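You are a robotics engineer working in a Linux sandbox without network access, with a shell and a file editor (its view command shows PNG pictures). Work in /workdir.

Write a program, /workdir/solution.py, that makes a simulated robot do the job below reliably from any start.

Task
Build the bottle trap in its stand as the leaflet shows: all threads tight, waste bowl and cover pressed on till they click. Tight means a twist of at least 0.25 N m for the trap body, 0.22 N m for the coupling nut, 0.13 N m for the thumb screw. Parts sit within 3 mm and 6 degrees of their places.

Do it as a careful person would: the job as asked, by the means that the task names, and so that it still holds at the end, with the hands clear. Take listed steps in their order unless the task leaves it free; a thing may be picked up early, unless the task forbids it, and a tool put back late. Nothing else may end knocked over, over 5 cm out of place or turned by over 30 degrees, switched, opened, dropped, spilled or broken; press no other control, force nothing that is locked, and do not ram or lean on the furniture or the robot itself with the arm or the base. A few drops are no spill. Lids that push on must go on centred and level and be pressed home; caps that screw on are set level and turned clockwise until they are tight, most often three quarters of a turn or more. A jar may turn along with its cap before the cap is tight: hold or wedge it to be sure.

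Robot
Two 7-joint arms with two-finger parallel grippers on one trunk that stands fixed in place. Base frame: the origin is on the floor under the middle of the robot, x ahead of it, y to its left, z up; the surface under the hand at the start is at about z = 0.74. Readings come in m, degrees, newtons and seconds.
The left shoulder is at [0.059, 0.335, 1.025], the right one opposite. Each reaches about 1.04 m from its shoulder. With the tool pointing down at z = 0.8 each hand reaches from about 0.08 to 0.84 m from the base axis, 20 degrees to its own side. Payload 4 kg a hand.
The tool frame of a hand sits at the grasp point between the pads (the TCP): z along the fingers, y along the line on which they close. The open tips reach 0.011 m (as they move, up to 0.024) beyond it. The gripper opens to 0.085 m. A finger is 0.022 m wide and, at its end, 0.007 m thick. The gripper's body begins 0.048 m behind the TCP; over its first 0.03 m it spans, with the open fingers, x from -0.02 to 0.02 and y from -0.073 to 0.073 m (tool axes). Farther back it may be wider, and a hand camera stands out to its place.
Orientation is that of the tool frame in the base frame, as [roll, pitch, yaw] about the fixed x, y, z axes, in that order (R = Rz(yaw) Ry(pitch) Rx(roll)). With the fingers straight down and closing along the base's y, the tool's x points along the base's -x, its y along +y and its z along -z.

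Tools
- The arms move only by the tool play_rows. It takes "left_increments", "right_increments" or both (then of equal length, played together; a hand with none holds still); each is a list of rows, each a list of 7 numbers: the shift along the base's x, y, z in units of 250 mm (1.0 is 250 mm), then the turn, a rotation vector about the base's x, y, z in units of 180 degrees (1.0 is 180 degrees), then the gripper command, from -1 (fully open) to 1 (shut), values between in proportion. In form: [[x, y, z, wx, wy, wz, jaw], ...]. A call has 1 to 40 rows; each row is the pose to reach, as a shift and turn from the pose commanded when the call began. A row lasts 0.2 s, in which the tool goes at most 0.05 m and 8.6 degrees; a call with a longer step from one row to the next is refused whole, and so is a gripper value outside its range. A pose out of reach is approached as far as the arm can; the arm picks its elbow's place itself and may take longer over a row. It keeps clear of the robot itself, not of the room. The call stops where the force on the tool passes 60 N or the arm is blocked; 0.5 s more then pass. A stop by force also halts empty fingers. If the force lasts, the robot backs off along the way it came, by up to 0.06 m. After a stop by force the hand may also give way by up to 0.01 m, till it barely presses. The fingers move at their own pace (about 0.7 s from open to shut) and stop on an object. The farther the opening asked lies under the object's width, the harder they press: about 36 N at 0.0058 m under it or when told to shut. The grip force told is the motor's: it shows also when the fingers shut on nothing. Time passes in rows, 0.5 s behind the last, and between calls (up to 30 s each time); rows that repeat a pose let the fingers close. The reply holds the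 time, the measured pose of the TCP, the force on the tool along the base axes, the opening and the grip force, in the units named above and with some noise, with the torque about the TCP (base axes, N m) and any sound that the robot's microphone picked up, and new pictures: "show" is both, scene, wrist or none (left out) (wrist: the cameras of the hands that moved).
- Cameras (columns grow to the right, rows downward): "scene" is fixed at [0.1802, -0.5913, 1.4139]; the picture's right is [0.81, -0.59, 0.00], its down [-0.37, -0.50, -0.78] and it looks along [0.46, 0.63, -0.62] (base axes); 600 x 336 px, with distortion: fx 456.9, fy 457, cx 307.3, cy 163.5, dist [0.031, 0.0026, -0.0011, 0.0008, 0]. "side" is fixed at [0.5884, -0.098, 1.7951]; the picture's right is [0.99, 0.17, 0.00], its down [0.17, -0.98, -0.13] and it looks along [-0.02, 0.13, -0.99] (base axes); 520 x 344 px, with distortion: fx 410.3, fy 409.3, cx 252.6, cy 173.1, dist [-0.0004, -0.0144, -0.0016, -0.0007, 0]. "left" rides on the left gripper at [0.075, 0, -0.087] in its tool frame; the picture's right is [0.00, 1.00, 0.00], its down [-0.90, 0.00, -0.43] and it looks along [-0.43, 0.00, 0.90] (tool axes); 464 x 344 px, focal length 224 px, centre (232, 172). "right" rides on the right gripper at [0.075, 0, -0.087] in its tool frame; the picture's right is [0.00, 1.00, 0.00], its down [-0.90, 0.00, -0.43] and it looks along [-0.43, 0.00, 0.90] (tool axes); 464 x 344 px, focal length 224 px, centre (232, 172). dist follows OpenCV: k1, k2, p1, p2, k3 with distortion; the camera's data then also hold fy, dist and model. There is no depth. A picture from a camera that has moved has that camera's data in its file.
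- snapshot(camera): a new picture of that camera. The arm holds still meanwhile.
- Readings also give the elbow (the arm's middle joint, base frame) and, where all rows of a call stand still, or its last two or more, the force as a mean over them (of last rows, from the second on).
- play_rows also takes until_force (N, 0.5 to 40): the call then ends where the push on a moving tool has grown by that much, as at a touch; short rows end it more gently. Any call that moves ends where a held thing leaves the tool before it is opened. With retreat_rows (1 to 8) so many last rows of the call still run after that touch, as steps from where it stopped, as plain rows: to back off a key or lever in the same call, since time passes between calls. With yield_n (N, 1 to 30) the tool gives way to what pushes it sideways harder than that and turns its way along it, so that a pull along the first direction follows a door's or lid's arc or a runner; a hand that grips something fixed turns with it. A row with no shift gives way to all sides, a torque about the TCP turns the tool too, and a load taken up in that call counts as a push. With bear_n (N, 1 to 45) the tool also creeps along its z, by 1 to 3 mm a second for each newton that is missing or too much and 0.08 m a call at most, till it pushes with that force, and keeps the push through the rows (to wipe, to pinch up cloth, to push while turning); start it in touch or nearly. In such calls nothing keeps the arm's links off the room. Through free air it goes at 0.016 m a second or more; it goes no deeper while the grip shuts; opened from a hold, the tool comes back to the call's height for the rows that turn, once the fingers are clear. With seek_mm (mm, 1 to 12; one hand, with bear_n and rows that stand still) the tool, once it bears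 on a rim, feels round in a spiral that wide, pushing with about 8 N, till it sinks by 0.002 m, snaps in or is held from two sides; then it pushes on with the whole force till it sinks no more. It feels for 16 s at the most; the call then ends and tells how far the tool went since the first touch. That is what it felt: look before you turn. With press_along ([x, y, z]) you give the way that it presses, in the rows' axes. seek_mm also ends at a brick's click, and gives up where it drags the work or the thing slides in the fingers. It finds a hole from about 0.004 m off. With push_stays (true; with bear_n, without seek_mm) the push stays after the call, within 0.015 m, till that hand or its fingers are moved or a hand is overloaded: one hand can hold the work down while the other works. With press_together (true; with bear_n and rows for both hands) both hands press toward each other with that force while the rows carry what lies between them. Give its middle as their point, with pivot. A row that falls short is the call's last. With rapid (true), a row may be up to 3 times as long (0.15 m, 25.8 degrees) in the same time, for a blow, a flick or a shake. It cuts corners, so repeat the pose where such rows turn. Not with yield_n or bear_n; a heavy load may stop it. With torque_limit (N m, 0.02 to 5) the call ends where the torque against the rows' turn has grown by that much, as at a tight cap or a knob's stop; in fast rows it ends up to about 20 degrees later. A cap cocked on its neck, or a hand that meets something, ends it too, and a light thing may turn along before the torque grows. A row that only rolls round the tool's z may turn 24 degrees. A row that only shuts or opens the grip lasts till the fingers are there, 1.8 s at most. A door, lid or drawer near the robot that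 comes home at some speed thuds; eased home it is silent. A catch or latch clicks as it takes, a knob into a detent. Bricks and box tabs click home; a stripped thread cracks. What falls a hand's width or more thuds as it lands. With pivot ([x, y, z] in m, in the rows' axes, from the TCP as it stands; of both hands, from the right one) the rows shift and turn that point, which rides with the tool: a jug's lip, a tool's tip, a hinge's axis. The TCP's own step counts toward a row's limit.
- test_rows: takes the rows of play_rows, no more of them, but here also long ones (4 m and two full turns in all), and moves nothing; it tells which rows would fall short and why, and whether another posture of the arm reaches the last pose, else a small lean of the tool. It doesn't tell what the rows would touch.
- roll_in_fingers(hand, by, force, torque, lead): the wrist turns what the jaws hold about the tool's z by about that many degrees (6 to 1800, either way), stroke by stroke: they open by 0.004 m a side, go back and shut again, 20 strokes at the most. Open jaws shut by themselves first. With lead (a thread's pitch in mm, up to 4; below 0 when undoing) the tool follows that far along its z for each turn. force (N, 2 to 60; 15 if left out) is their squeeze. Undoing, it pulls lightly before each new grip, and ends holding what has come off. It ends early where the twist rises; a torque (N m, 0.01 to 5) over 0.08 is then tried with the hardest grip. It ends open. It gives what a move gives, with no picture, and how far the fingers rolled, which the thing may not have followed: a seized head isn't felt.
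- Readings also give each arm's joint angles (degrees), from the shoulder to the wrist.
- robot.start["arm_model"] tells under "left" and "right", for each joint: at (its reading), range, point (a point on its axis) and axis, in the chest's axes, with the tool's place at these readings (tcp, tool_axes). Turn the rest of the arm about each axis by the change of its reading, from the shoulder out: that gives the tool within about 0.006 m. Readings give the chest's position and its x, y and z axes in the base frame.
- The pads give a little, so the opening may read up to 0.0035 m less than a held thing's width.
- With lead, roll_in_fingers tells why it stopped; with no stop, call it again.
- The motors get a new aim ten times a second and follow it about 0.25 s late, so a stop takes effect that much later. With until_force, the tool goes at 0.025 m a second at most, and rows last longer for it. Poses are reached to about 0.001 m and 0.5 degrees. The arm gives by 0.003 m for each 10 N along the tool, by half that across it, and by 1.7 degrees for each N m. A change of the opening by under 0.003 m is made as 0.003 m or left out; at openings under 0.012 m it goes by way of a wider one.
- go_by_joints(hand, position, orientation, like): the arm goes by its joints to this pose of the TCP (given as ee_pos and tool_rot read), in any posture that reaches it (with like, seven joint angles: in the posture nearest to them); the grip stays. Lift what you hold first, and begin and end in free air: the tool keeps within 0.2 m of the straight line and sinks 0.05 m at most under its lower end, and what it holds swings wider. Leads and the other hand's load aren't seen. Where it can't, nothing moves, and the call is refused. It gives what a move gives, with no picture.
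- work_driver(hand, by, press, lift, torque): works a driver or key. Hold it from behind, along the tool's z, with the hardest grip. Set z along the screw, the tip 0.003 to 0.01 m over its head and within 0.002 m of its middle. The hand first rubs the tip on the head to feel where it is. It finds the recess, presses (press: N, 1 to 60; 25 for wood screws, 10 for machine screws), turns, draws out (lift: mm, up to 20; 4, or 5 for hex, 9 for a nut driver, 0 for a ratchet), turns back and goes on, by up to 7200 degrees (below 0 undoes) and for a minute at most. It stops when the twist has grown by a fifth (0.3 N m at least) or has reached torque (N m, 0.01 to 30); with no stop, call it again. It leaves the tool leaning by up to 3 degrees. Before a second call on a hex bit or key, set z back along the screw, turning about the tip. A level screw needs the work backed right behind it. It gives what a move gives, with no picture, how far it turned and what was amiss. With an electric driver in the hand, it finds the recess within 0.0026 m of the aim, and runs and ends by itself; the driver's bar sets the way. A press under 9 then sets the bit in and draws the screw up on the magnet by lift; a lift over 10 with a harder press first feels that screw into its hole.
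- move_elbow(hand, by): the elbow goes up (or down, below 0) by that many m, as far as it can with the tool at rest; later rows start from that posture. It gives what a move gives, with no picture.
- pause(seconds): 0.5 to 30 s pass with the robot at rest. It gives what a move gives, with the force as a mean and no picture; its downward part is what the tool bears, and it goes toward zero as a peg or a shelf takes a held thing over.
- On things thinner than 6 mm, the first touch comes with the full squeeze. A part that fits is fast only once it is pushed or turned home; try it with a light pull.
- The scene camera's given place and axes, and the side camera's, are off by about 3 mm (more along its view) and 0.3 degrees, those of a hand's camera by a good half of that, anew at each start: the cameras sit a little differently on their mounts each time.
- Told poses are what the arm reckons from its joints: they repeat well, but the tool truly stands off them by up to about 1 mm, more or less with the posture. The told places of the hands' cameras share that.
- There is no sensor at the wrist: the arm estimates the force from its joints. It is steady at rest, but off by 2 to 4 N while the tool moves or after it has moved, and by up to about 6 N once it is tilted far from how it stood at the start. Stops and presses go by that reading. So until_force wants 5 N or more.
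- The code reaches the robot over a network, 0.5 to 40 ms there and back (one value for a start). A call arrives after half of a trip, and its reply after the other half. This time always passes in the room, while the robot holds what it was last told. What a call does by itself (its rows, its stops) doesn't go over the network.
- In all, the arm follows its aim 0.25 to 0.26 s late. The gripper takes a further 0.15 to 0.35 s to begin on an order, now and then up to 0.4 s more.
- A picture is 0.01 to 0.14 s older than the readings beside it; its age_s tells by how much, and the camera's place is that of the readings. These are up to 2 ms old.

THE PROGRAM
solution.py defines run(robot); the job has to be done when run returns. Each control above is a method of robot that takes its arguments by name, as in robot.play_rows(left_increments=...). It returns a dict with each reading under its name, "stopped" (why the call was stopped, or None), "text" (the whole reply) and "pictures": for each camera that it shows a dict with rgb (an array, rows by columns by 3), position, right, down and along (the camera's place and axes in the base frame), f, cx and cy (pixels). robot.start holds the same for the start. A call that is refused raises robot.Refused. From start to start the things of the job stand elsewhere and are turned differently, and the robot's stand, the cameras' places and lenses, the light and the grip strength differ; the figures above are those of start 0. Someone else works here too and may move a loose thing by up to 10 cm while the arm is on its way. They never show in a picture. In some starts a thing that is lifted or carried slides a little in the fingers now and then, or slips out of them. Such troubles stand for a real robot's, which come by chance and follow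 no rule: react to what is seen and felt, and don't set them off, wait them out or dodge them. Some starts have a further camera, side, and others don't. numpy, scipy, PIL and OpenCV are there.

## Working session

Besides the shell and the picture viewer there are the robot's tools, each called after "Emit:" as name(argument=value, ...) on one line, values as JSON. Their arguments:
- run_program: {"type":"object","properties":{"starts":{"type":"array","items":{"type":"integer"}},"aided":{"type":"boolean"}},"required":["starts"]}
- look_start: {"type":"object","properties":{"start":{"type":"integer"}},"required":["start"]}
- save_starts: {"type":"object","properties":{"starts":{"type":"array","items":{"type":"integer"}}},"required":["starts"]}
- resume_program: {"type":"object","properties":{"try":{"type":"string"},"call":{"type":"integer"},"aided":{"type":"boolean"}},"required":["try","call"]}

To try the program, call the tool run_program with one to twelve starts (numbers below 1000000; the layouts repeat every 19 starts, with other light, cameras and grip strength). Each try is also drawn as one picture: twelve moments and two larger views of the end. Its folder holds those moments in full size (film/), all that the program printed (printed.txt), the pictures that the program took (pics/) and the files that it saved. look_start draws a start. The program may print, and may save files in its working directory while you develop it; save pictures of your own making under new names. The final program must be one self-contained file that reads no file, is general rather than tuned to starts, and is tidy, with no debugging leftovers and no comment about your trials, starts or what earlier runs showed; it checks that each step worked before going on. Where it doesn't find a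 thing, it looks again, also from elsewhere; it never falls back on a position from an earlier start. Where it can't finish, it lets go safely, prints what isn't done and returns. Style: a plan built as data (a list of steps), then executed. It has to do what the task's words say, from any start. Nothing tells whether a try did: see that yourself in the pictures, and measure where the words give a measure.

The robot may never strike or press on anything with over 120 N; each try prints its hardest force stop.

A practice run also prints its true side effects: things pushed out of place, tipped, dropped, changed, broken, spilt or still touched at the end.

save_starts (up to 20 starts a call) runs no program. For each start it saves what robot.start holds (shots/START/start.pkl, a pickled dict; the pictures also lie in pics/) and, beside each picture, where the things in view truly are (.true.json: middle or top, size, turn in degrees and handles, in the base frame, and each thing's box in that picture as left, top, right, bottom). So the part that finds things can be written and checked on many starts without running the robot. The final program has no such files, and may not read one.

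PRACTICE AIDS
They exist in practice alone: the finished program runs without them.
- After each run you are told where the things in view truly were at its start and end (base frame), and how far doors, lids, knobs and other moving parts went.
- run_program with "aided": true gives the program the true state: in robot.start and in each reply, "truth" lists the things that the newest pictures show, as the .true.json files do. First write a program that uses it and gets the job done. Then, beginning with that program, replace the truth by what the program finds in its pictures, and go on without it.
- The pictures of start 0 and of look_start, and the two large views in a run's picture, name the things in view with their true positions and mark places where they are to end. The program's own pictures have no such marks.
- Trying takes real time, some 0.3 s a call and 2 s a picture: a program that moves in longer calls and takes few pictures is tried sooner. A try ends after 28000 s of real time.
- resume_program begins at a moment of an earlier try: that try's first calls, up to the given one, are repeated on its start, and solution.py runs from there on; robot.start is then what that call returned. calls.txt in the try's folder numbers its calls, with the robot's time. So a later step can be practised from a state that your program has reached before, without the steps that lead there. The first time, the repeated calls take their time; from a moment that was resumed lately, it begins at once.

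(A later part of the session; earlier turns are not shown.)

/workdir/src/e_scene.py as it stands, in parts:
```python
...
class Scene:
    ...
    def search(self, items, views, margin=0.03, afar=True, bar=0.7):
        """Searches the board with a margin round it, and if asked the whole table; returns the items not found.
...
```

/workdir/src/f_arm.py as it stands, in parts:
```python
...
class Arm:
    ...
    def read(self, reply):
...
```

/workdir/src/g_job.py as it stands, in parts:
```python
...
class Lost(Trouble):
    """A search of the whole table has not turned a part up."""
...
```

View /workdir/v/a137.png

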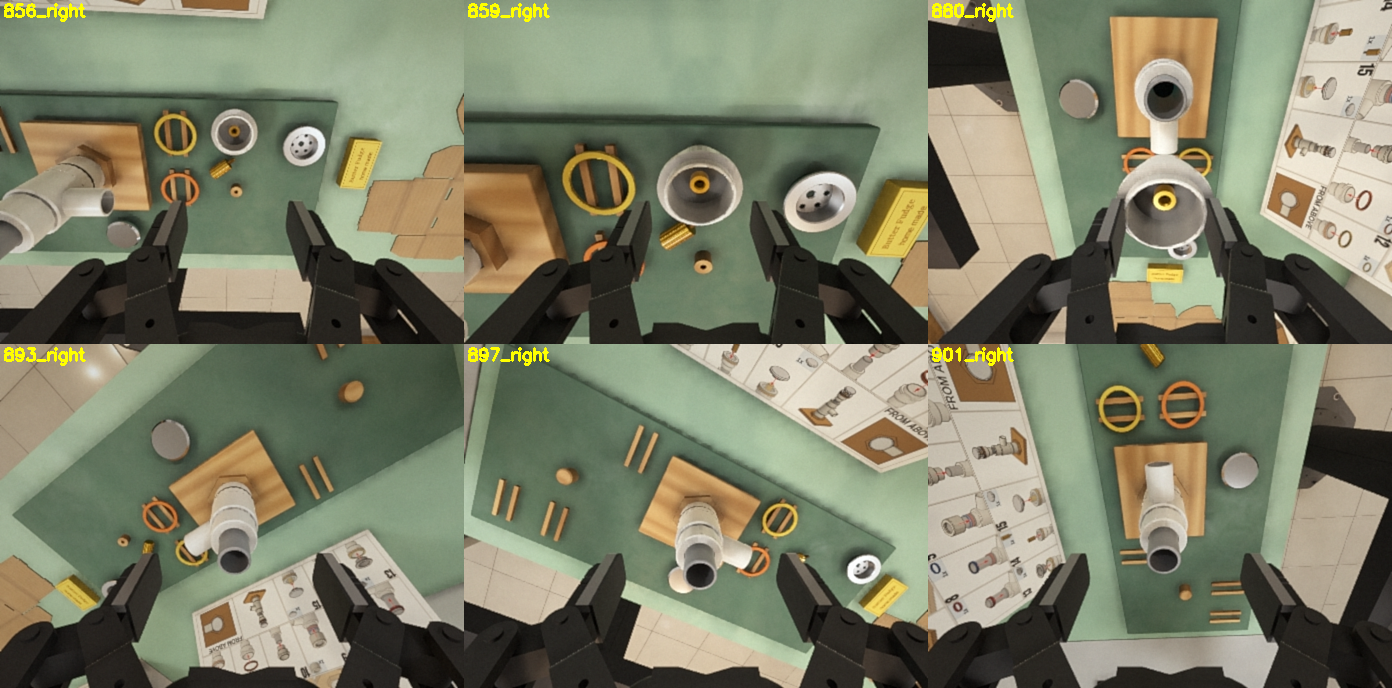

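View /workdir/v/a138.png

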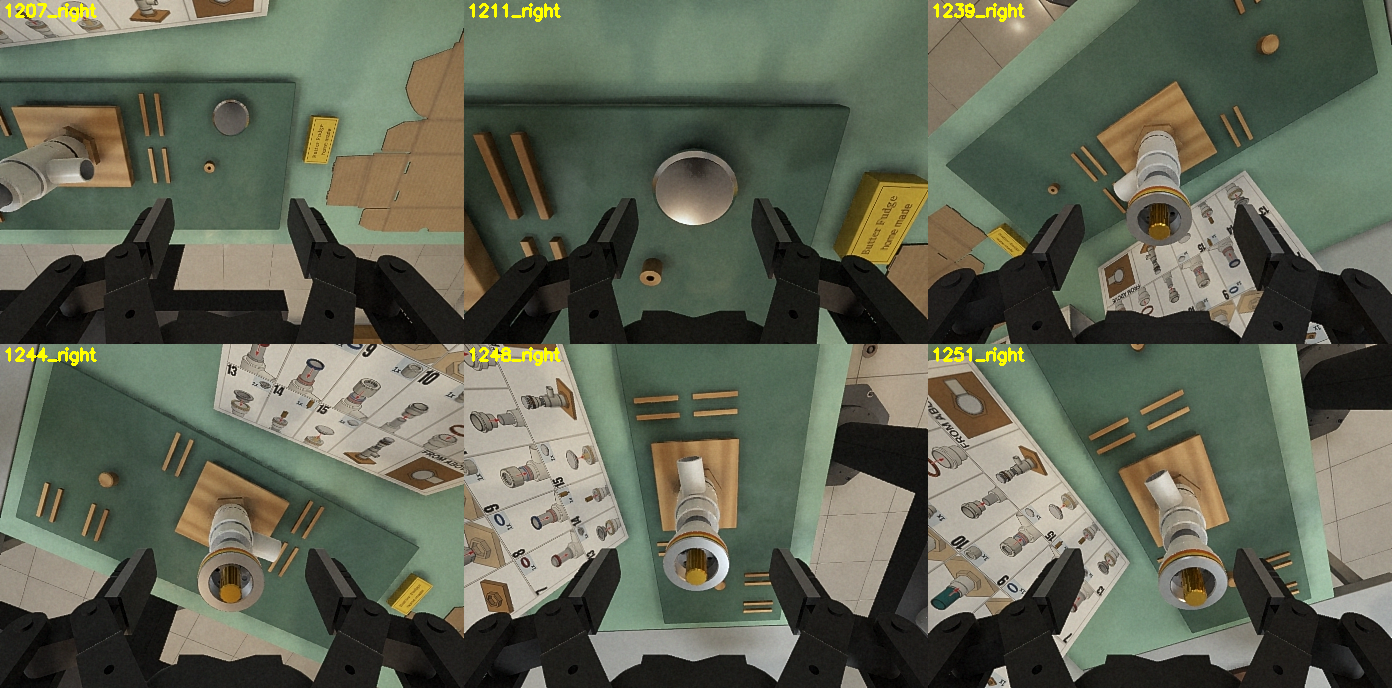

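```bash
cd /workdir; sed -n 140,319p src/e_scene.py
```

```text
        for item, pose in ((BOARD, self.board), (STAND, self.stand)):
            slab = item.shape.solids[0]
            over = np.all(np.abs(apply(inverse(pose), points)[..., :2]) < slab.high[:2], -1)
            height = np.where(over, pose[2, 3] + slab.high[2], height)
        return height

    def clearance(self, item, pose):
        """How far the item at this pose is above the floor, or a ring above the rails; below 0 if it is sunk in."""
        points = apply(pose, item.shape.cloud)
        points[:, :2] -= 2.5 * MM * unit(points[:, :2] - points[:, :2].mean(0))
        on_rails = FIXTURES.contains(apply(inverse(self.board), points) * (1, 1, 0) + EZ * RAIL_HEIGHT / 2)
        return np.min(points[:, 2] - self.floor(points) - RAIL_HEIGHT * on_rails * item.is_ring)

    def cells(self, points):
        index = np.round((points[..., :2] - self.grid[0, 0, :2]) / CELL).astype(int)
        return tuple(np.moveaxis(np.clip(index, 0, np.array(self.grid.shape[:2]) - 1), -1, 0))

    def others(self, *without):
        return [(item.shape, pose) for item, pose in self.poses.items() if item not in without]

    def move_tower(self, stand):
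        """Moves the stand on the level, with all that is built in it."""
        stand = frame(turn(EZ, heading(stand[:3, 0])), (*stand[:2, 3], self.stand[2, 3]))
        for item in self.built:
            self.poses[item] = stand @ inverse(self.stand) @ self.poses[item]
        self.stand = stand

    def on_tower(self, pose):
        """Whether something at this pose is in the stand or over it."""
        offset = pose[:3, 3] - self.stand[:3, 3]
        return bool(np.linalg.norm(offset[:2]) < 25 * MM and offset[2] > 15 * MM)

    def relief(self, *without):
        key = [pose.tobytes() for pose in (self.stand, *(pose for _, pose in self.others(*without)))]
        if self.reliefs.get(without, [None])[0] != key:
            self.reliefs = {**dict(list(self.reliefs.items())[-1:]), without: (key, Relief(self, without))}
        return self.reliefs[without][1]

    def top(self, *without):
        """The height of the highest part."""
        tops = [apply(pose, shape.cloud)[:, 2].max() for shape, pose in self.others(*without)]
        return max(tops + [self.board[2, 3] + 0.04])

    def clashes(self, item, pose):
        """Whether the item at this pose would share its room with another part or with the leaflet."""
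        def share_inside(shape, pose, box, place):
            local = apply(inverse(place) @ pose, shape.samples)
            return np.all((local > box.cloud.min(0)) & (local < box.cloud.max(0)), 1).mean()

        return np.mean(self.backdrop[self.cells(apply(pose, item.shape.samples))] > 0) > 0.15 or any(
            share_inside(item.shape, pose, *other) > 0.3 or share_inside(*other, item.shape, pose) > 0.55
            for other in self.others(item))

    def tops_tower(self, item, pose, views):
        """Whether the edges in the views fit the tower better with the item at this pose than without it."""
        def clarity(things):
            return sum(view.clarity(*thing, [other for other in things if other is not thing], toll=0.3)[0]
                       for thing in things for view in views)

        below = [(part.shape, self.poses[part]) for part in self.built[-4:]]
        return clarity([*below, (item.shape, pose)]) > clarity(below)

    def leaning(self, item, pose, views):
        """The best find near a pose for a part that has fallen and may lean on something, or lie on it."""
        views, others, options = best_views(views, item, pose), self.others(), []
        moves = np.array(list(itertools.product(range(-12, 13, 3), range(-12, 13, 3), (0, 4, 8)))) * MM
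        for tilt, side in [(0, 0), *itertools.product((10, 22, 36, 52), range(0, 360, 40))]:
            tilted = turned_about(pose, apply(pose, item.shape.middle), turn(turn(EZ, side)[:, 0], tilt))
            points = apply(tilted, item.shape.cloud)
            tilted = shift(z=self.floor(points).min() - points[:, 2].min()) @ tilted
            tried = moves if tilt else np.concatenate([moves + EZ * height * MM for height in range(0, 60, 12)])
            scores = agreement(item, tilted, views, others, tried)
            options.append((scores.max(), shift(*tried[scores.argmax()]) @ tilted))
        best = sorted(options, key=lambda option: -option[0])[:3]
        return max((track(item, pose, views, others, 2 * MM, ASKEW) for _, pose in best), key=lambda find: find[0])

    def spun(self, item, pose, views):
        """The pose, turned within the item's outline to where the views bear it out best."""
        others = self.others()
        views = best_views(views, item, pose, others, 6)
        if item is not BODY:
            return (keyed if item is CUP else mouthed)(pose, views, others)
        flips = [np.eye(4)] + [frame(turn(EX, 180), EZ * 63 * MM)] * bool(abs(pose[2, 2]) < 0.5)
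        options = [pose @ flip @ frame(turn(EZ, spin)) for flip in flips for spin in range(0, 360, 10)]
        return max(options, key=lambda option: (agreement(item, option, views, others)[0]
                                                + 10 * min(self.clearance(item, option), 0)))

    def districts(self, margin, afar):
        """Where a part can be: grids of points, which of the points count, and the doubt on a find there."""
        corners = apply(self.board, [(x, y, 0) for x in (-1, 1) for y in (-1, 1)] * np.r_[BOARD_HALF_SIZE, 0])
        ground = ground_grid(self.board[:3, 3], np.ptp(corners, axis=0) / 2 + (0.2 if afar else margin))
        ground[..., 2] = self.floor(ground)
        near = np.all(np.abs(apply(inverse(self.board), ground)[..., :2]) < BOARD_HALF_SIZE + margin, -1)
        free = (self.backdrop[self.cells(ground)] == 0) & (ground[..., 0] > corners[:, 0].min() - TABLE_FRONT)
        plate = ground_grid(self.stand[:3, 3] + EZ * STAND.shape.solids[0].high[2], (0.15, 0.15))
        on_plate = self.floor(plate) > plate[..., 2] - MM
        return [(ground, near & free, 0.0)] + [(plate, on_plate, 0.0), (ground, ~near & free, OFF_BOARD_DOUBT)] * afar

    def candidates(self, item, views, districts, mishap):
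        """Where the views may show the item, each time with the score, the pose, the item and the slack for a fit."""
        rivals, free, covered = sum(other.colour in kin_of(item.colour) for other in PARTS), [], []
        on_edge = [frame(turn(EX, tilt), EZ * (item.shape.reach + up * MM))
                   for tilt, up in ((75, 0), (88, 12)) if mishap and item.is_ring]
        for rest, (ground, where, doubt) in itertools.product(item.rests + on_edge, districts):
            slack = ASKEW if item is BODY and abs(rest[2, 2]) < 0.99 else LEVEL
            for pose in likely_poses(item, rest, views, ground, 3 + rivals * (where is districts[0][1]), where):
                clashes = self.clashes(item, pose)
                if mishap or not clashes:
                    score, pose = track(item, pose, views, self.others() * (not clashes), slack=slack)
                    afloat = abs(self.clearance(item, pose)) > 4 * MM
                    (covered if clashes else free).append((score - doubt - 2 * LEANING_DOUBT * afloat, pose, slack))
        free, covered = (sorted(finds, key=lambda find: -find[0]) for finds in (free, covered))
        if not free or free[0][0] < max(0.9 * self.scores.get(item, 0), CONVINCING):
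            leaning = [self.leaning(item, pose, views) for _, pose, _ in free[:3] + covered[:3]]
            free += [(score - LEANING_DOUBT, pose, ASKEW) for score, pose in leaning]
        return [(score - UPSIDE_DOWN_DOUBT * (item not in self.fallen and pose[2, 2] < -0.9), pose, item, slack)
                for score, pose, slack in free]

    def search(self, items, views, margin=0.03, afar=True, bar=0.7):
        """Searches the board with a margin round it, and if asked the whole table; returns the items not found.

        The bar is how convincing a find has to be, as a share of the item's first one."""
        for item in items:
            self.poses.pop(item, None)
        districts = self.districts(margin, afar)
        finds = [find for item in items for find in self.candidates(item, views, districts, afar)]
        for score, pose, item, slack in shared_out(items, finds):
            least = max(CONVINCING, bar * self.scores.get(item, 0))
            if score > least and item not in self.poses and not self.clashes(item, pose):
                if item in (CUP, SIEVE, BODY):
                    slack = slack[:5] + (0.3,) if item is CUP else slack
                    score, pose = track(item, self.spun(item, pose, views), views, self.others(), slack=slack)
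                if item.is_ring and pose[2, 2] < 0:
                    pose = pose @ frame(turn(EX, 180), EZ * item.height)
                afloat = self.clearance(item, pose)
                self.poses[item] = shift(z=-afloat * (afloat < 2.5 * MM)) @ pose
                self.scores.setdefault(item, score)
        return [item for item in items if item not in self.poses]

    def map_backdrop(self, views):
        """Takes whatever else than a part hides the table behind the board for a slope like the propped leaflet's."""
        table = self.grid - EZ * BOARD_THICKNESS
        bare, parts = np.zeros(table.shape[:2], np.float32), np.zeros(table.shape[:2], bool)
        for view in views:
            at = view.pixels(view.project(table))
            bare = np.maximum(bare, (view.share("table") + view.share("board"))[at] * view.free[at])
        for shape, pose in self.others():
            parts[self.cells(apply(pose, shape.cloud))] = True
        hidden = ndimage.binary_opening((bare < 0.5) & ~parts, np.ones((12, 12)))
        far_from_parts = ndimage.distance_transform_edt(~parts) * CELL > 0.06
        hidden = ndimage.binary_propagation(hidden & far_from_parts, mask=hidden)
        behind = apply(inverse(self.board), table)[..., 0] * np.sign(self.board[0, 0]) - BOARD_HALF_SIZE[0]
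        self.backdrop = hidden * (behind > 0) * (table[..., 2] + np.minimum(0.01 + 1.6 * behind, 0.26))


class Relief:
    """The heights of all that stands on the table, widened by a few margins."""

    MARGINS = (12 * MM, 8 * MM, 4 * MM, 2 * MM)

    def __init__(self, scene, without=()):
        self.cells = scene.cells
        heights = np.float32(np.maximum(scene.floor(scene.grid), scene.backdrop))
        for shape, pose in [(FIXTURES, scene.board), (STAND.shape, scene.stand)] + scene.others(*without):
            points = apply(pose, shape.cloud)
            np.maximum.at(heights, self.cells(points), points[:, 2])
        discs = [cv2.getStructuringElement(cv2.MORPH_ELLIPSE, (2 * round(m / CELL) + 1,) * 2) for m in self.MARGINS]
        self.heights = [cv2.dilate(heights, disc) for disc in discs]

    def room(self, points):
        """The widest margin with which the points can be lowered to where they are, or 0."""
        at, height = self.cells(points), points[:, 2]
        for margin, heights in zip(self.MARGINS, self.heights):
            if np.all(height - np.minimum(height - height.min(), margin) / 2 > heights[at] + 0.1 * MM):
                return margin
        return 0.0

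    def lack(self, points):
        """How far the points have to rise to be well clear."""
        return np.max(self.heights[0][self.cells(points)] - points[:, 2]) + self.MARGINS[0]
```

```bash
cd /workdir; ls runs | sed 's/_start.*//' | sort | uniq -c | tail -40 | tr '\n' ' '; echo; grep -al 'has left the fingers' runs/*/log.txt | wc -l; grep -a -B6 -A12 'has left the fingers' runs/068_start11*/log.txt | cut -c1-230 | head -90
```

```text
      1 031       1 032       1 033       1 034       1 035       1 036       1 037       1 038       1 039       1 040       1 041       1 042       1 043       4 044      10 045       9 046       4 047       4 048       1 049       1 050       1 051       1 052       1 053       1 054       6 055       3 056       3 057       6 058       6 059       6 060       6 061       7 062      10 063       9 064      10 065      10 066      10 067      10 068      10 069      10 070 
47
runs/068_start114/log.txt-1175 1602.6      ! move_elbow None
runs/068_start114/log.txt-1178 1604.5      confirm: 0.70/0.76 [ 639.2 -216.4  756.2] yaw -0.0 tilt 0.0 TRUE [ 638. -216.] yaw -1.0 tilt 0 z [0.756, 0.775]
runs/068_start114/log.txt-1181 1607.4      confirm: 0.77/0.76 [ 638.8 -216.9  756.2] yaw -0.0 tilt 0.1 TRUE [ 638. -216.] yaw -1.0 tilt 0 z [0.756, 0.775]
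runs/068_start114/log.txt-1197 1620.6      grip: r [ 639.1 -217.   786. ] F[ 0.4 -0.3 -1.8] T[ 0.21 -0.07  0.02] w 57.9 g 37
runs/068_start114/log.txt-1199 1624.9    ! play_rows stopped in row 12 (right hand): the held thing left the tool; the commanded pose is now the measured one heard: thud
runs/068_start114/log.txt-1199 1624.9    SHORT r [ 626.4 -121.  1051.7] F[ 2.5  0.1 -1.9] T[ 0.23  0.14 -0.01] w 0.0 g 2 near 10 20 [ 626.2 -122.5 1050.8] gap [1.69 0.6 ] posture [ 0.65 81.14 -5.54] last [ 609.2    3.5 1048.6] [  
runs/068_start114/log.txt:1199 1624.9  recover #### Trouble('the waste cover has left the fingers')
runs/068_start114/log.txt-1201 1626.9    let_go  part [ 625.5 -121.7 1021.8] yaw 26.2 tilt 1.4
runs/068_start114/log.txt-1217 1653.3      find_tower: shown 0.57 stand 0.80 yaw -0.1/-90.0 | thumb screw 0.70 [636.2  49.5 957.7] yaw -120.2 tilt 0.0 TRUE [638.  50.] yaw 104.0 tilt 0 z [0.957, 1.0]
runs/068_start114/log.txt-1217 1653.3    examine: False 0.13/0.76 ABSENT TRUE [ 563. -113.] yaw 76.0 tilt 171 z [0.755, 0.784]
runs/068_start114/log.txt-1217 1653.3  place ==== waste cover
runs/068_start114/log.txt-1217 1653.3    search ['waste cover']
runs/068_start114/log.txt-1228 1678.5      ! move_elbow None
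runs/068_start114/log.txt-1232 1684.4      ! move_elbow None
runs/068_start114/log.txt-1234 1685.5    search: [('waste cover', '[ 562.3 -113.7  775. ] yaw 0.0 tilt 180.0', 'TRUE [ 563. -113.] yaw 76.0 tilt 171 z [0.755, 0.784]')]
runs/068_start114/log.txt-1234 1685.5    turn_over #### waste cover
runs/068_start114/log.txt-1234 1685.5      pick waste cover right pitch 180 w 28 cost 3.3 posture [ 0.56 48.93  6.65] -> [ 0.56 48.93  6.65]
runs/068_start114/log.txt-1238 1692.6        confirm: 0.84/0.76 [ 561.8 -114.2  775. ] yaw 0.0 tilt 179.9 TRUE [ 563. -113.] yaw 76.0 tilt 171 z [0.755, 0.784]
runs/068_start114/log.txt-1241 1695.5        confirm: 0.61/0.76 [ 561.4 -115.   775. ] yaw 0.0 tilt 179.9 TRUE [ 563. -113.] yaw 76.0 tilt 171 z [0.755, 0.784]
--
runs/068_start114/log.txt-1256 1716.4      ! move_elbow None
runs/068_start114/log.txt-1258 1720.2      ! move_elbow None
runs/068_start114/log.txt-1260 1721.2      check_held: in hand [-2.7  0.3 19.7] axis [-0.64  0.25 57.3 ] | [ 470.     0.1 1127.3] yaw 2.3 tilt 90.7 TRUE [467.   5.] yaw 180.0 tilt 91 z [1.088, 1.168]
runs/068_start114/log.txt-1271 1738.8      grip: l [ 469.7   28.7 1127.3] F[-0.3 -2.7  2.6] T[-0.22 -0.04  0.19] w 56.8 g 36
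runs/068_start114/log.txt-1276 1747.2      ! play_rows stopped in row 4 (left hand): the held thing left the tool; the commanded pose is now the measured one heard: thud
runs/068_start114/log.txt-1276 1747.2      SHORT l [ 463.7  102.2 1122. ] F[-0.1 -3.3  0.5] T[-0.14 -0.19  0.  ] w 36.8 g 2 near 3 16 [ 463.8  107.3 1121.2] gap [5.1  1.31] posture [ 0.44 88.48 54.16] last [ 430.  540. 1090.] [ 0.
runs/068_start114/log.txt:1276 1747.2  recover #### Trouble('the waste cover has left the fingers')
runs/068_start114/log.txt-1278 1749.3    let_go  part [ 463.8   74.  1115.4] yaw -58.9 tilt 77.5
runs/068_start114/log.txt-1294 1776.3      find_tower: shown 0.57 stand 0.80 yaw -0.1/-90.0 | thumb screw 0.71 [636.1  49.5 957.7] yaw -120.2 tilt 0.0 TRUE [638.  50.] yaw 104.0 tilt 0 z [0.957, 1.0]
runs/068_start114/log.txt-1294 1776.3    examine: False 0.13/0.76 ABSENT TRUE [459. -74.] yaw 148.0 tilt 180 z [0.756, 0.775]
runs/068_start114/log.txt-1294 1776.3  place ==== waste cover
runs/068_start114/log.txt-1294 1776.3    search ['waste cover']
runs/068_start114/log.txt-1305 1794.1      ! move_elbow None
runs/068_start114/log.txt-1307 1795.2    search: [('waste cover', '[458.5 -74.9 775. ] yaw 0.0 tilt 180.0', 'TRUE [459. -74.] yaw 148.0 tilt 180 z [0.756, 0.775]')]
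runs/068_start114/log.txt-1307 1795.2    turn_over #### waste cover
runs/068_start114/log.txt-1307 1795.2      pick waste cover right pitch 180 w 28 cost 2.9 posture [ 0.48 39.61 -8.79] -> [ 0.48 39.61 -8.79]
runs/068_start114/log.txt-1312 1807.2        confirm: 0.68/0.76 [458.6 -74.8 775. ] yaw 0.0 tilt 180.0 TRUE [459. -74.] yaw 148.0 tilt 180 z [0.756, 0.775]
runs/068_start114/log.txt-1315 1810.9        confirm: 0.71/0.76 [459.3 -75.5 775. ] yaw -0.0 tilt 179.9 TRUE [459. -74.] yaw 148.0 tilt 180 z [0.756, 0.775]
runs/068_start114/log.txt-1331 1824.0        grip: r [459.1 -75.8 789.9] F[ 2.2 -1.6 -0.6] T[ 0.28  0.35 -0.02] w 27.5 g 37
--
runs/068_start115/log.txt- 978 1221.1    pick thumb screw right pitch 50 w 18 cost 4.1 posture [ 0.57 55.3  56.15] -> [   0.46   33.89 -103.05]
runs/068_start115/log.txt- 983 1232.1      confirm: 0.63/0.71 [ 666.8 -185.9  764.8] yaw 169.3 tilt 90.0 TRUE [ 660. -206.] yaw 169.0 tilt 90 z [0.754, 0.776]
runs/068_start115/log.txt- 986 1234.8      confirm: 0.70/0.71 [ 664.5 -185.1  765.1] yaw 169.0 tilt 90.0 TRUE [ 660. -206.] yaw 169.0 tilt 90 z [0.754, 0.776]
runs/068_start115/log.txt-1002 1247.5      grip: r [ 655.1 -232.3  784.3] F[0.4 0.2 1.1] T[-0.39  0.12  0.23] w 17.9 g 42
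runs/068_start115/log.txt-1004 1250.4    ! play_rows stopped in row 5 (right hand): the held thing left the tool; the commanded pose is now the measured one
runs/068_start115/log.txt-1004 1250.4    SHORT r [ 655.5 -231.5 1023.4] F[0.  0.7 2. ] T[-0.52  0.1   0.25] w 0.0 g 34 near 4 33 [ 655.3 -232.3 1033.1] gap [9.75 0.28] posture [ 0.62 77.29 81.18] last [ 550.6  -65.5 1051.7] [  0.4
runs/068_start115/log.txt:1004 1250.4  recover #### Trouble('the thumb screw has left the fingers')
runs/068_start115/log.txt-1006 1252.4    let_go  part [ 664.6 -184.1 1004.3] yaw 169.3 tilt 90.1
runs/068_start115/log.txt-1020 1273.1      find_tower: shown 0.69 stand 0.82 yaw -0.5/-91.0 | waste strainer 0.71 [587.9  -0.2 967. ] yaw 74.5 tilt 0.0 TRUE [588.   0.] yaw 21.0 tilt 0 z [0.967, 0.986]
runs/068_start115/log.txt-1020 1273.1    examine: False 0.13/0.71 ABSENT TRUE [ 636. -270.] yaw 24.0 tilt 90 z [0.754, 0.776]
runs/068_start115/log.txt-1020 1273.1  place ==== thumb screw
runs/068_start115/log.txt-1020 1273.1    search ['thumb screw']
runs/068_start115/log.txt-1032 1298.7      ! move_elbow None
runs/068_start115/log.txt-1034 1299.7    search: [('thumb screw', '[ 631.1 -259.8  756.3] yaw 0.0 tilt 0.0', 'TRUE [ 636. -270.] yaw 24.0 tilt 90 z [0.754, 0.776]')]
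runs/068_start115/log.txt-1034 1299.7    pick thumb screw right pitch 0 w 18 cost 4.3 posture [ 0.58 55.21 -7.47] -> [  0.7   93.83 -57.11]
runs/068_start115/log.txt-1038 1311.4        search ['waste cover']
runs/068_start115/log.txt-1050 1331.8          ! move_elbow None
runs/068_start115/log.txt-1052 1332.8        search: [('waste cover', '[ 627.  -317.6  756.3] yaw 0.0 tilt 0.0', 'TRUE [ 627. -316.] yaw -79.0 tilt 0 z [0.756, 0.775]')]
runs/068_start115/log.txt-1052 1332.8  recover #### Trouble('moved: waste cover')
--
runs/068_start117/log.txt- 320  519.4      pick trap body right pitch 60 w 42 cost 5.2 posture [  0.5   34.11 107.59] -> [ 0.55 66.55 42.04]
runs/068_start117/log.txt- 325  555.4        confirm: 0.80/0.75 [552.4  80.9 787.8] yaw -91.8 tilt 91.0 TRUE [513.  65.] yaw -93.0 tilt 90 z [0.741, 0.821]
runs/068_start117/log.txt- 328  557.6        confirm: 0.78/0.75 [552.4  80.8 787.8] yaw -92.2 tilt 91.1 TRUE [513.  65.] yaw -93.0 tilt 90 z [0.741, 0.821]
runs/068_start117/log.txt- 344  572.7        grip: r [465.2  84.3 800.3] F[-1.1 -0.1 -0.4] T[-0.05 -0.16 -0.1 ] w 41.3 g 42
runs/068_start117/log.txt- 345  574.2        ! play_rows stopped in row 4 (right hand): the held thing left the tool; the commanded pose is now the measured one
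runs/068_start117/log.txt- 345  574.2        SHORT r [465.3  84.5 829.9] F[-2.6 -1.8 -0.1] T[ 0.25 -0.34 -0.03] w 30.4 g 0 near 3 4 [465.5  84.5 830. ] gap [0.23 0.21] posture [  0.5   36.58 102.45] last [465.5  84.5 830. ] [  0.5
runs/068_start117/log.txt: 345  574.2  recover #### Trouble('the trap body has left the fingers')
runs/068_start117/log.txt- 347  576.2    let_go  part [552.5  80.8 817.4] yaw -92.2 tilt 91.1
runs/068_start117/log.txt- 360  599.6      ! move_elbow None
runs/068_start117/log.txt- 363  601.4      find_tower: shown 0.76 stand 0.83 yaw 0.1/-90.0 | trap cup 0.68 [636.1 -50.2 775.9] yaw -179.9 tilt 0.0 TRUE [636. -49.] yaw 30.0 tilt 0 z [0.776, 0.834]
runs/068_start117/log.txt- 363  601.4    examine: False 0.08/0.75 ABSENT TRUE [510.  64.] yaw -95.0 tilt 90 z [0.741, 0.821]
runs/068_start117/log.txt- 363  601.4  place ==== trap body
runs/068_start117/log.txt- 363  601.4    search ['trap body']
runs/068_start117/log.txt- 375  628.6      ! move_elbow None
runs/068_start117/log.txt- 377  629.6    search: [('trap body', '[549.7  80.5 787.8] yaw -93.8 tilt 91.1', 'TRUE [510.  64.] yaw -95.0 tilt 90 z [0.741, 0.821]')]
runs/068_start117/log.txt- 377  629.6    relocate ('trap body', {'upright': True})
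runs/068_start117/log.txt- 377  629.6      pick trap body right pitch 45 w 42 cost 6.0 posture [  0.47  43.99 -38.79] -> [   0.56   56.55 -122.05]
runs/068_start117/log.txt- 381  665.9        ! move_elbow None
runs/068_start117/log.txt- 383  666.9        confirm: 0.73/0.75 [547.5  79.3 787.6] yaw -94.5 tilt 91.1 TRUE [510.  64.] yaw -95.0 tilt 90 z [0.741, 0.821]
```

```bash
cd /workdir; cat > falls.py <<'P'
# how far does a fallen part get, by the height from which it fell?
import glob,re,numpy as np
rows=[]
for f in sorted(glob.glob('runs/*/log.txt')):
    L=open(f,errors='ignore').read().split('\n')
    for i,l in enumerate(L):
        m=re.search(r"recover #### Trouble\('the (.*) has left the fingers",l)
        if not m: continue
        part=m.group(1);at=None;to=None
        for k in L[i:i+4]:
            m=re.search(r'let_go\s+part \[([^\]]*)\]',k)
            if m: at=np.array(m.group(1).split(),float);break
        for k in L[i+1:i+70]:
            m=re.search(r"search: \[\('%s', '\[([^\]]*)\]"%part,k)
            if m: to=np.array(m.group(1).split(),float);break
            if 'Lost(' in k or 'not to be seen' in k: to='lost';break
            if re.search(r'examine: True',k): to='seat';break
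        if at is not None: rows.append((at[2]-756,part,f[5:-8],at,to))
for h,p,f,a,t in sorted(rows,key=lambda r:r[0]):
    print('%4.0f %-15s %-13s from %4.0f %4.0f'%(h,p,f,a[0],a[1]),t if t is None or isinstance(t,str) else 'went %4.0f  dx %4.0f'%(np.linalg.norm((t-a)[:2]),t[0]-a[0]))
P
python falls.py
```

```text
   4 cup seal        065_start84   from  563   16 went    0  dx    0
  27 slip ring       066_start91   from  461  255 went   13  dx   12
  29 trap body       065_start80   from  532   68 went   17  dx   16
  30 waste bowl      063_start58   from  460 -128 went    0  dx   -0
  30 coupling nut    064_start74   from  521   80 went    2  dx    2
  30 waste strainer  065_start86   from  505 -223 went    2  dx   -2
  31 hair sieve      065_start81   from  710  284 went    2  dx   -0
  35 cup seal        063_start67   from  691  183 went   10  dx    9
  36 waste gasket    065_start88   from  625 -135 went    9  dx   -7
  37 cup seal        065_start86   from  688  181 went    4  dx   -4
  37 cup seal        065_start86   from  690  182 went    2  dx   -2
  38 slip ring       064_start74   from  461  257 went    1  dx    1
  38 cup seal        064_start69   from  641  133 went    3  dx   -2
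  40 cup seal        063_start60   from  691   82 went    2  dx    2
  40 trap cup        064_start73   from  585   51 seat
  42 trap cup        064_start83   from  585    1 seat
  42 trap cup        065_start88   from  587    0 seat
  43 trap cup        066_start91   from  581  -38 seat
  45 trap body       064_start74   from  553  258 went   21  dx  -20
  46 trap cup        066_start90   from  581   11 seat
  51 trap cup        061_start36   from  538  -21 went  134  dx  -80
  51 trap cup        064_start74   from  587  -14 went   78  dx  -18
  51 trap cup        064_start75   from  587  -48 went  160  dx   -1
  52 trap cup        064_start77   from  585   57 went   54  dx  -40
  52 trap cup        064_start70   from  588   56 went   54  dx   -1
  61 trap body       066_start94   from  487  103 went    2  dx    2
  61 trap body       068_start117  from  552   81 went    3  dx   -3
  68 trap body       064_start71   from  653  382 went    6  dx    1
  74 trap body       065_start82   from  690  375 went    3  dx    3
  86 hair sieve      064_start75   from  586  -48 seat
  87 cup seal        065_start85   from  586    2 seat
  87 hair sieve      066_start97   from  585   39 seat
  88 hair sieve      066_start92   from  582   51 None
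  88 cup seal        064_start83   from  584    2 seat
  89 cup seal        065_start78   from  586   51 seat
  90 cup seal        065_start82   from  586   50 seat
  90 cup seal        065_start80   from  637  -47 seat
  90 cup seal        065_start81   from  635  -48 seat
  91 cup seal        065_start87   from  636  -47 seat
  91 cup seal        064_start71   from  587    2 seat
  92 cup seal        064_start74   from  587  -48 seat
  95 hair sieve      061_start37   from  539  -23 went  132  dx   -5
  95 hair sieve      065_start79   from  637 -104 went   37  dx   17
  95 hair sieve      061_start32   from  538  -27 went   95  dx  -56
  96 hair sieve      061_start31   from  536   28 went  153  dx   10
  96 cup seal        061_start37   from  586  -50 seat
  96 hair sieve      064_start77   from  585    2 seat
  96 hair sieve      064_start83   from  585   57 went  107  dx  -16
  97 cup seal        065_start88   from  587    0 seat
  97 trap body       066_start98   from  642  -43 seat
  98 cup seal        066_start94   from  585  -61 went  182  dx -149
  99 cup seal        066_start90   from  589   -3 seat
 100 cup seal        066_start92   from  576   44 seat
 100 trap body       066_start90   from  581   11 went  193  dx -168
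 101 cup seal        066_start91   from  581  -58 seat
 102 cup seal        066_start93   from  581  -52 seat
 102 cup seal        066_start89   from  591    2 seat
 102 cup seal        066_start98   from  631  -37 went  133  dx -118
 104 cup seal        061_start31   from  570   56 went   95  dx   57
 106 cup seal        064_start70   from  587    0 None
 106 cup seal        061_start35   from  533   36 lost
 106 cup seal        061_start36   from  530  -50 went  171  dx  107
 106 cup seal        064_start75   from  587  -49 lost
 106 trap body       061_start31   from  596   56 went   75  dx   -5
 122 hair sieve      065_start82   from  585  106 went  110  dx    1
 147 trap body       064_start83   from  635  192 went    6  dx   -1
 147 cup seal        064_start73   from  605  131 went   45  dx   14
 147 trap cup        065_start79   from  512   82 went    3  dx    2
 148 trap body       064_start69   from  632  189 went   21  dx  -20
 148 trap body       064_start77   from  631  172 went   38  dx  -21
 148 trap body       064_start76   from  679  223 went  121  dx  -34
 150 dip pipe        066_start97   from  582   56 went  260  dx  206
 152 dip pipe        066_start93   from  582  -46 went  267  dx  178
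 153 dip pipe        066_start92   from  588   44 went  273  dx  -83
 154 dip pipe        066_start98   from  641  -39 went  256  dx -109
 154 trap body       065_start78   from  580  343 went    5  dx   -4
 157 trap body       061_start36   from  611  275 went  131  dx  -37
 158 dip pipe        061_start36   from  537  -21 went  319  dx  303
 159 dip pipe        061_start32   from  537   27 lost
 159 dip pipe        064_start73   from  586   50 seat
 159 waste bowl      063_start59   from  461  -78 went    3  dx    2
 160 dip pipe        064_start83   from  572  118 went   17  dx   -7
 160 dip pipe        064_start74   from  562  122 went   41  dx   40
 161 dip pipe        066_start90   from  611  190 went   14  dx    2
 161 dip pipe        065_start86   from  618  188 went   19  dx  -13
 163 waste gasket    064_start76   from  602  -76 went   12  dx  -10
 164 waste gasket    064_start69   from  551 -128 went   13  dx   -6
 169 waste bowl      064_start69   from  554 -308 went    1  dx    1
 171 thumb screw     065_start85   from  573 -321 went  147  dx  -80
 179 trap cup        064_start77   from  461  -31 went   49  dx  -17
 183 trap body       065_start81   from  657  -16 went  137  dx  114
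 198 slip ring       065_start80   from  636  -48 seat
 198 slip ring       065_start79   from  636  -46 seat
 199 pipe washer     065_start86   from  635   51 seat
 203 pipe washer     065_start79   from  638  -48 seat
 204 slip ring       064_start71   from  587    2 seat
 204 slip ring       065_start82   from  585   50 seat
 204 pipe washer     065_start84   from  687  -99 seat
 204 waste bowl      065_start86   from  636   49 seat
 204 slip ring       065_start84   from  686  -99 seat
 204 pipe washer     066_start91   from  587  -40 seat
 205 slip ring       066_start93   from  574  -44 went   97  dx  -85
 205 slip ring       066_start95   from  648   61 went  104  dx   82
 205 pipe washer     066_start95   from  632   54 went   61  dx  -61
 206 waste bowl      066_start98   from  632  -57 lost
 208 pipe washer     066_start96   from  597   10 lost
 209 coupling nut    066_start93   from  577  -57 went  201  dx -158
 209 slip ring       066_start94   from  582  -50 went   55  dx  -39
 209 pipe washer     066_start89   from  585   -7 lost
 210 pipe washer     066_start92   from  575   47 lost
 210 slip ring       066_start91   from  591  -46 seat
 211 slip ring       066_start98   from  634  -45 went   53  dx  -44
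 211 dip pipe        061_start37   from  542   -4 went  230  dx  -16
 213 coupling nut    061_start33   from  538   28 lost
 213 pipe washer     065_start80   from  637  -49 went   97  dx  -60
 214 waste bowl      064_start74   from  587  -47 went  211  dx   51
 214 slip ring       065_start87   from  636  -48 went  124  dx    4
 214 pipe washer     065_start88   from  587   56 went   19  dx  -19
 214 pipe washer     061_start33   from  532    1 went  237  dx  -74
 214 coupling nut    064_start71   from  588   56 went   36  dx    8
 214 waste bowl      064_start83   from  586    0 went  366  dx   71
 214 pipe washer     064_start74   from  586  -49 went  105  dx  -20
 214 pipe washer     065_start85   from  585    2 went   70  dx  -23
 214 slip ring       065_start86   from  635   50 went   81  dx   52
 214 waste bowl      064_start83   from  587   56 went  139  dx  -76
 214 slip ring       061_start31   from  538   30 went  229  dx  -64
 216 slip ring       064_start73   from  501  276 went   11  dx   -1
 216 waste bowl      064_start76   from  512  -78 went    2  dx    1
 216 coupling nut    065_start85   from  561  238 went   11  dx   -2
 216 slip ring       063_start65   from  685 -143 lost
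 216 slip ring       065_start78   from  556  164 went    1  dx   -0
 216 pipe washer     065_start82   from  506  213 went   29  dx  -19
 216 slip ring       063_start59   from  473  333 went    9  dx   -3
 220 waste cover     062_start51   from  642 -220 went   40  dx   19
 226 waste gasket    065_start82   from  586   50 seat
 228 waste gasket    065_start85   from  585    1 seat
 230 waste bowl      064_start83   from  657 -360 went  180  dx  -29
 233 fibre washer    064_start74   from  587  -48 seat
 234 waste gasket    065_start78   from  586   51 seat
 234 fibre washer    065_start82   from  585   49 seat
 234 waste gasket    065_start84   from  688 -100 seat
 236 fibre washer    065_start84   from  689 -100 seat
 236 fibre washer    065_start78   from  585   50 seat
 236 fibre washer    064_start71   from  588    0 seat
 236 waste gasket    064_start74   from  546 -347 went  104  dx  -96
 239 fibre washer    066_start90   from  582   10 went  135  dx   -7
 240 fibre washer    066_start95   from  630   52 went  101  dx  -99
 241 waste gasket    066_start93   from  597  -38 lost
 241 waste gasket    066_start91   from  582  -50 seat
 243 waste gasket    065_start79   from  637  -48 went  185  dx  100
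 243 waste gasket    065_start86   from  635   50 went   86  dx  -23
 243 fibre washer    065_start80   from  636  -50 seat
 243 fibre washer    065_start85   from  586    1 seat
 244 waste gasket    065_start87   from  635  -48 lost
 244 waste gasket    064_start74   from  587  -48 went  302  dx  -42
 245 waste strainer  064_start74   from  587 -103 seat
 245 waste gasket    063_start63   from  584  106 lost
 245 waste gasket    065_start88   from  586  -56 went   88  dx   40
 246 waste gasket    066_start93   from  563 -160 went   35  dx  -26
 247 waste strainer  064_start69   from  474 -128 seat
 247 waste strainer  064_start76   from  614  -25 seat
 248 thumb screw     068_start115  from  665 -184 went   83  dx  -34
 250 thumb screw     065_start78   from  547   90 went  156  dx  -69
 250 thumb screw     064_start69   from  489 -183 None
 250 thumb screw     062_start56   from  548   44 went   14  dx    6
 251 thumb screw     064_start76   from  561 -126 went  260  dx  127
 259 waste cover     066_start91   from  575  -50 went   78  dx  -78
 260 waste cover     066_start90   from  593  -10 went  238  dx  -77
 263 thumb screw     065_start84   from  673 -257 went   34  dx  -21
 264 waste cover     064_start71   from  580 -127 went   35  dx  -28
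 265 waste cover     065_start84   from  671 -151 went  136  dx  -87
 266 waste cover     068_start114  from  626 -122 went   64  dx  -63
 278 coupling nut    066_start93   from  448    9 went   79  dx  -17
 359 waste cover     068_start114  from  464   74 went  149  dx   -5
```

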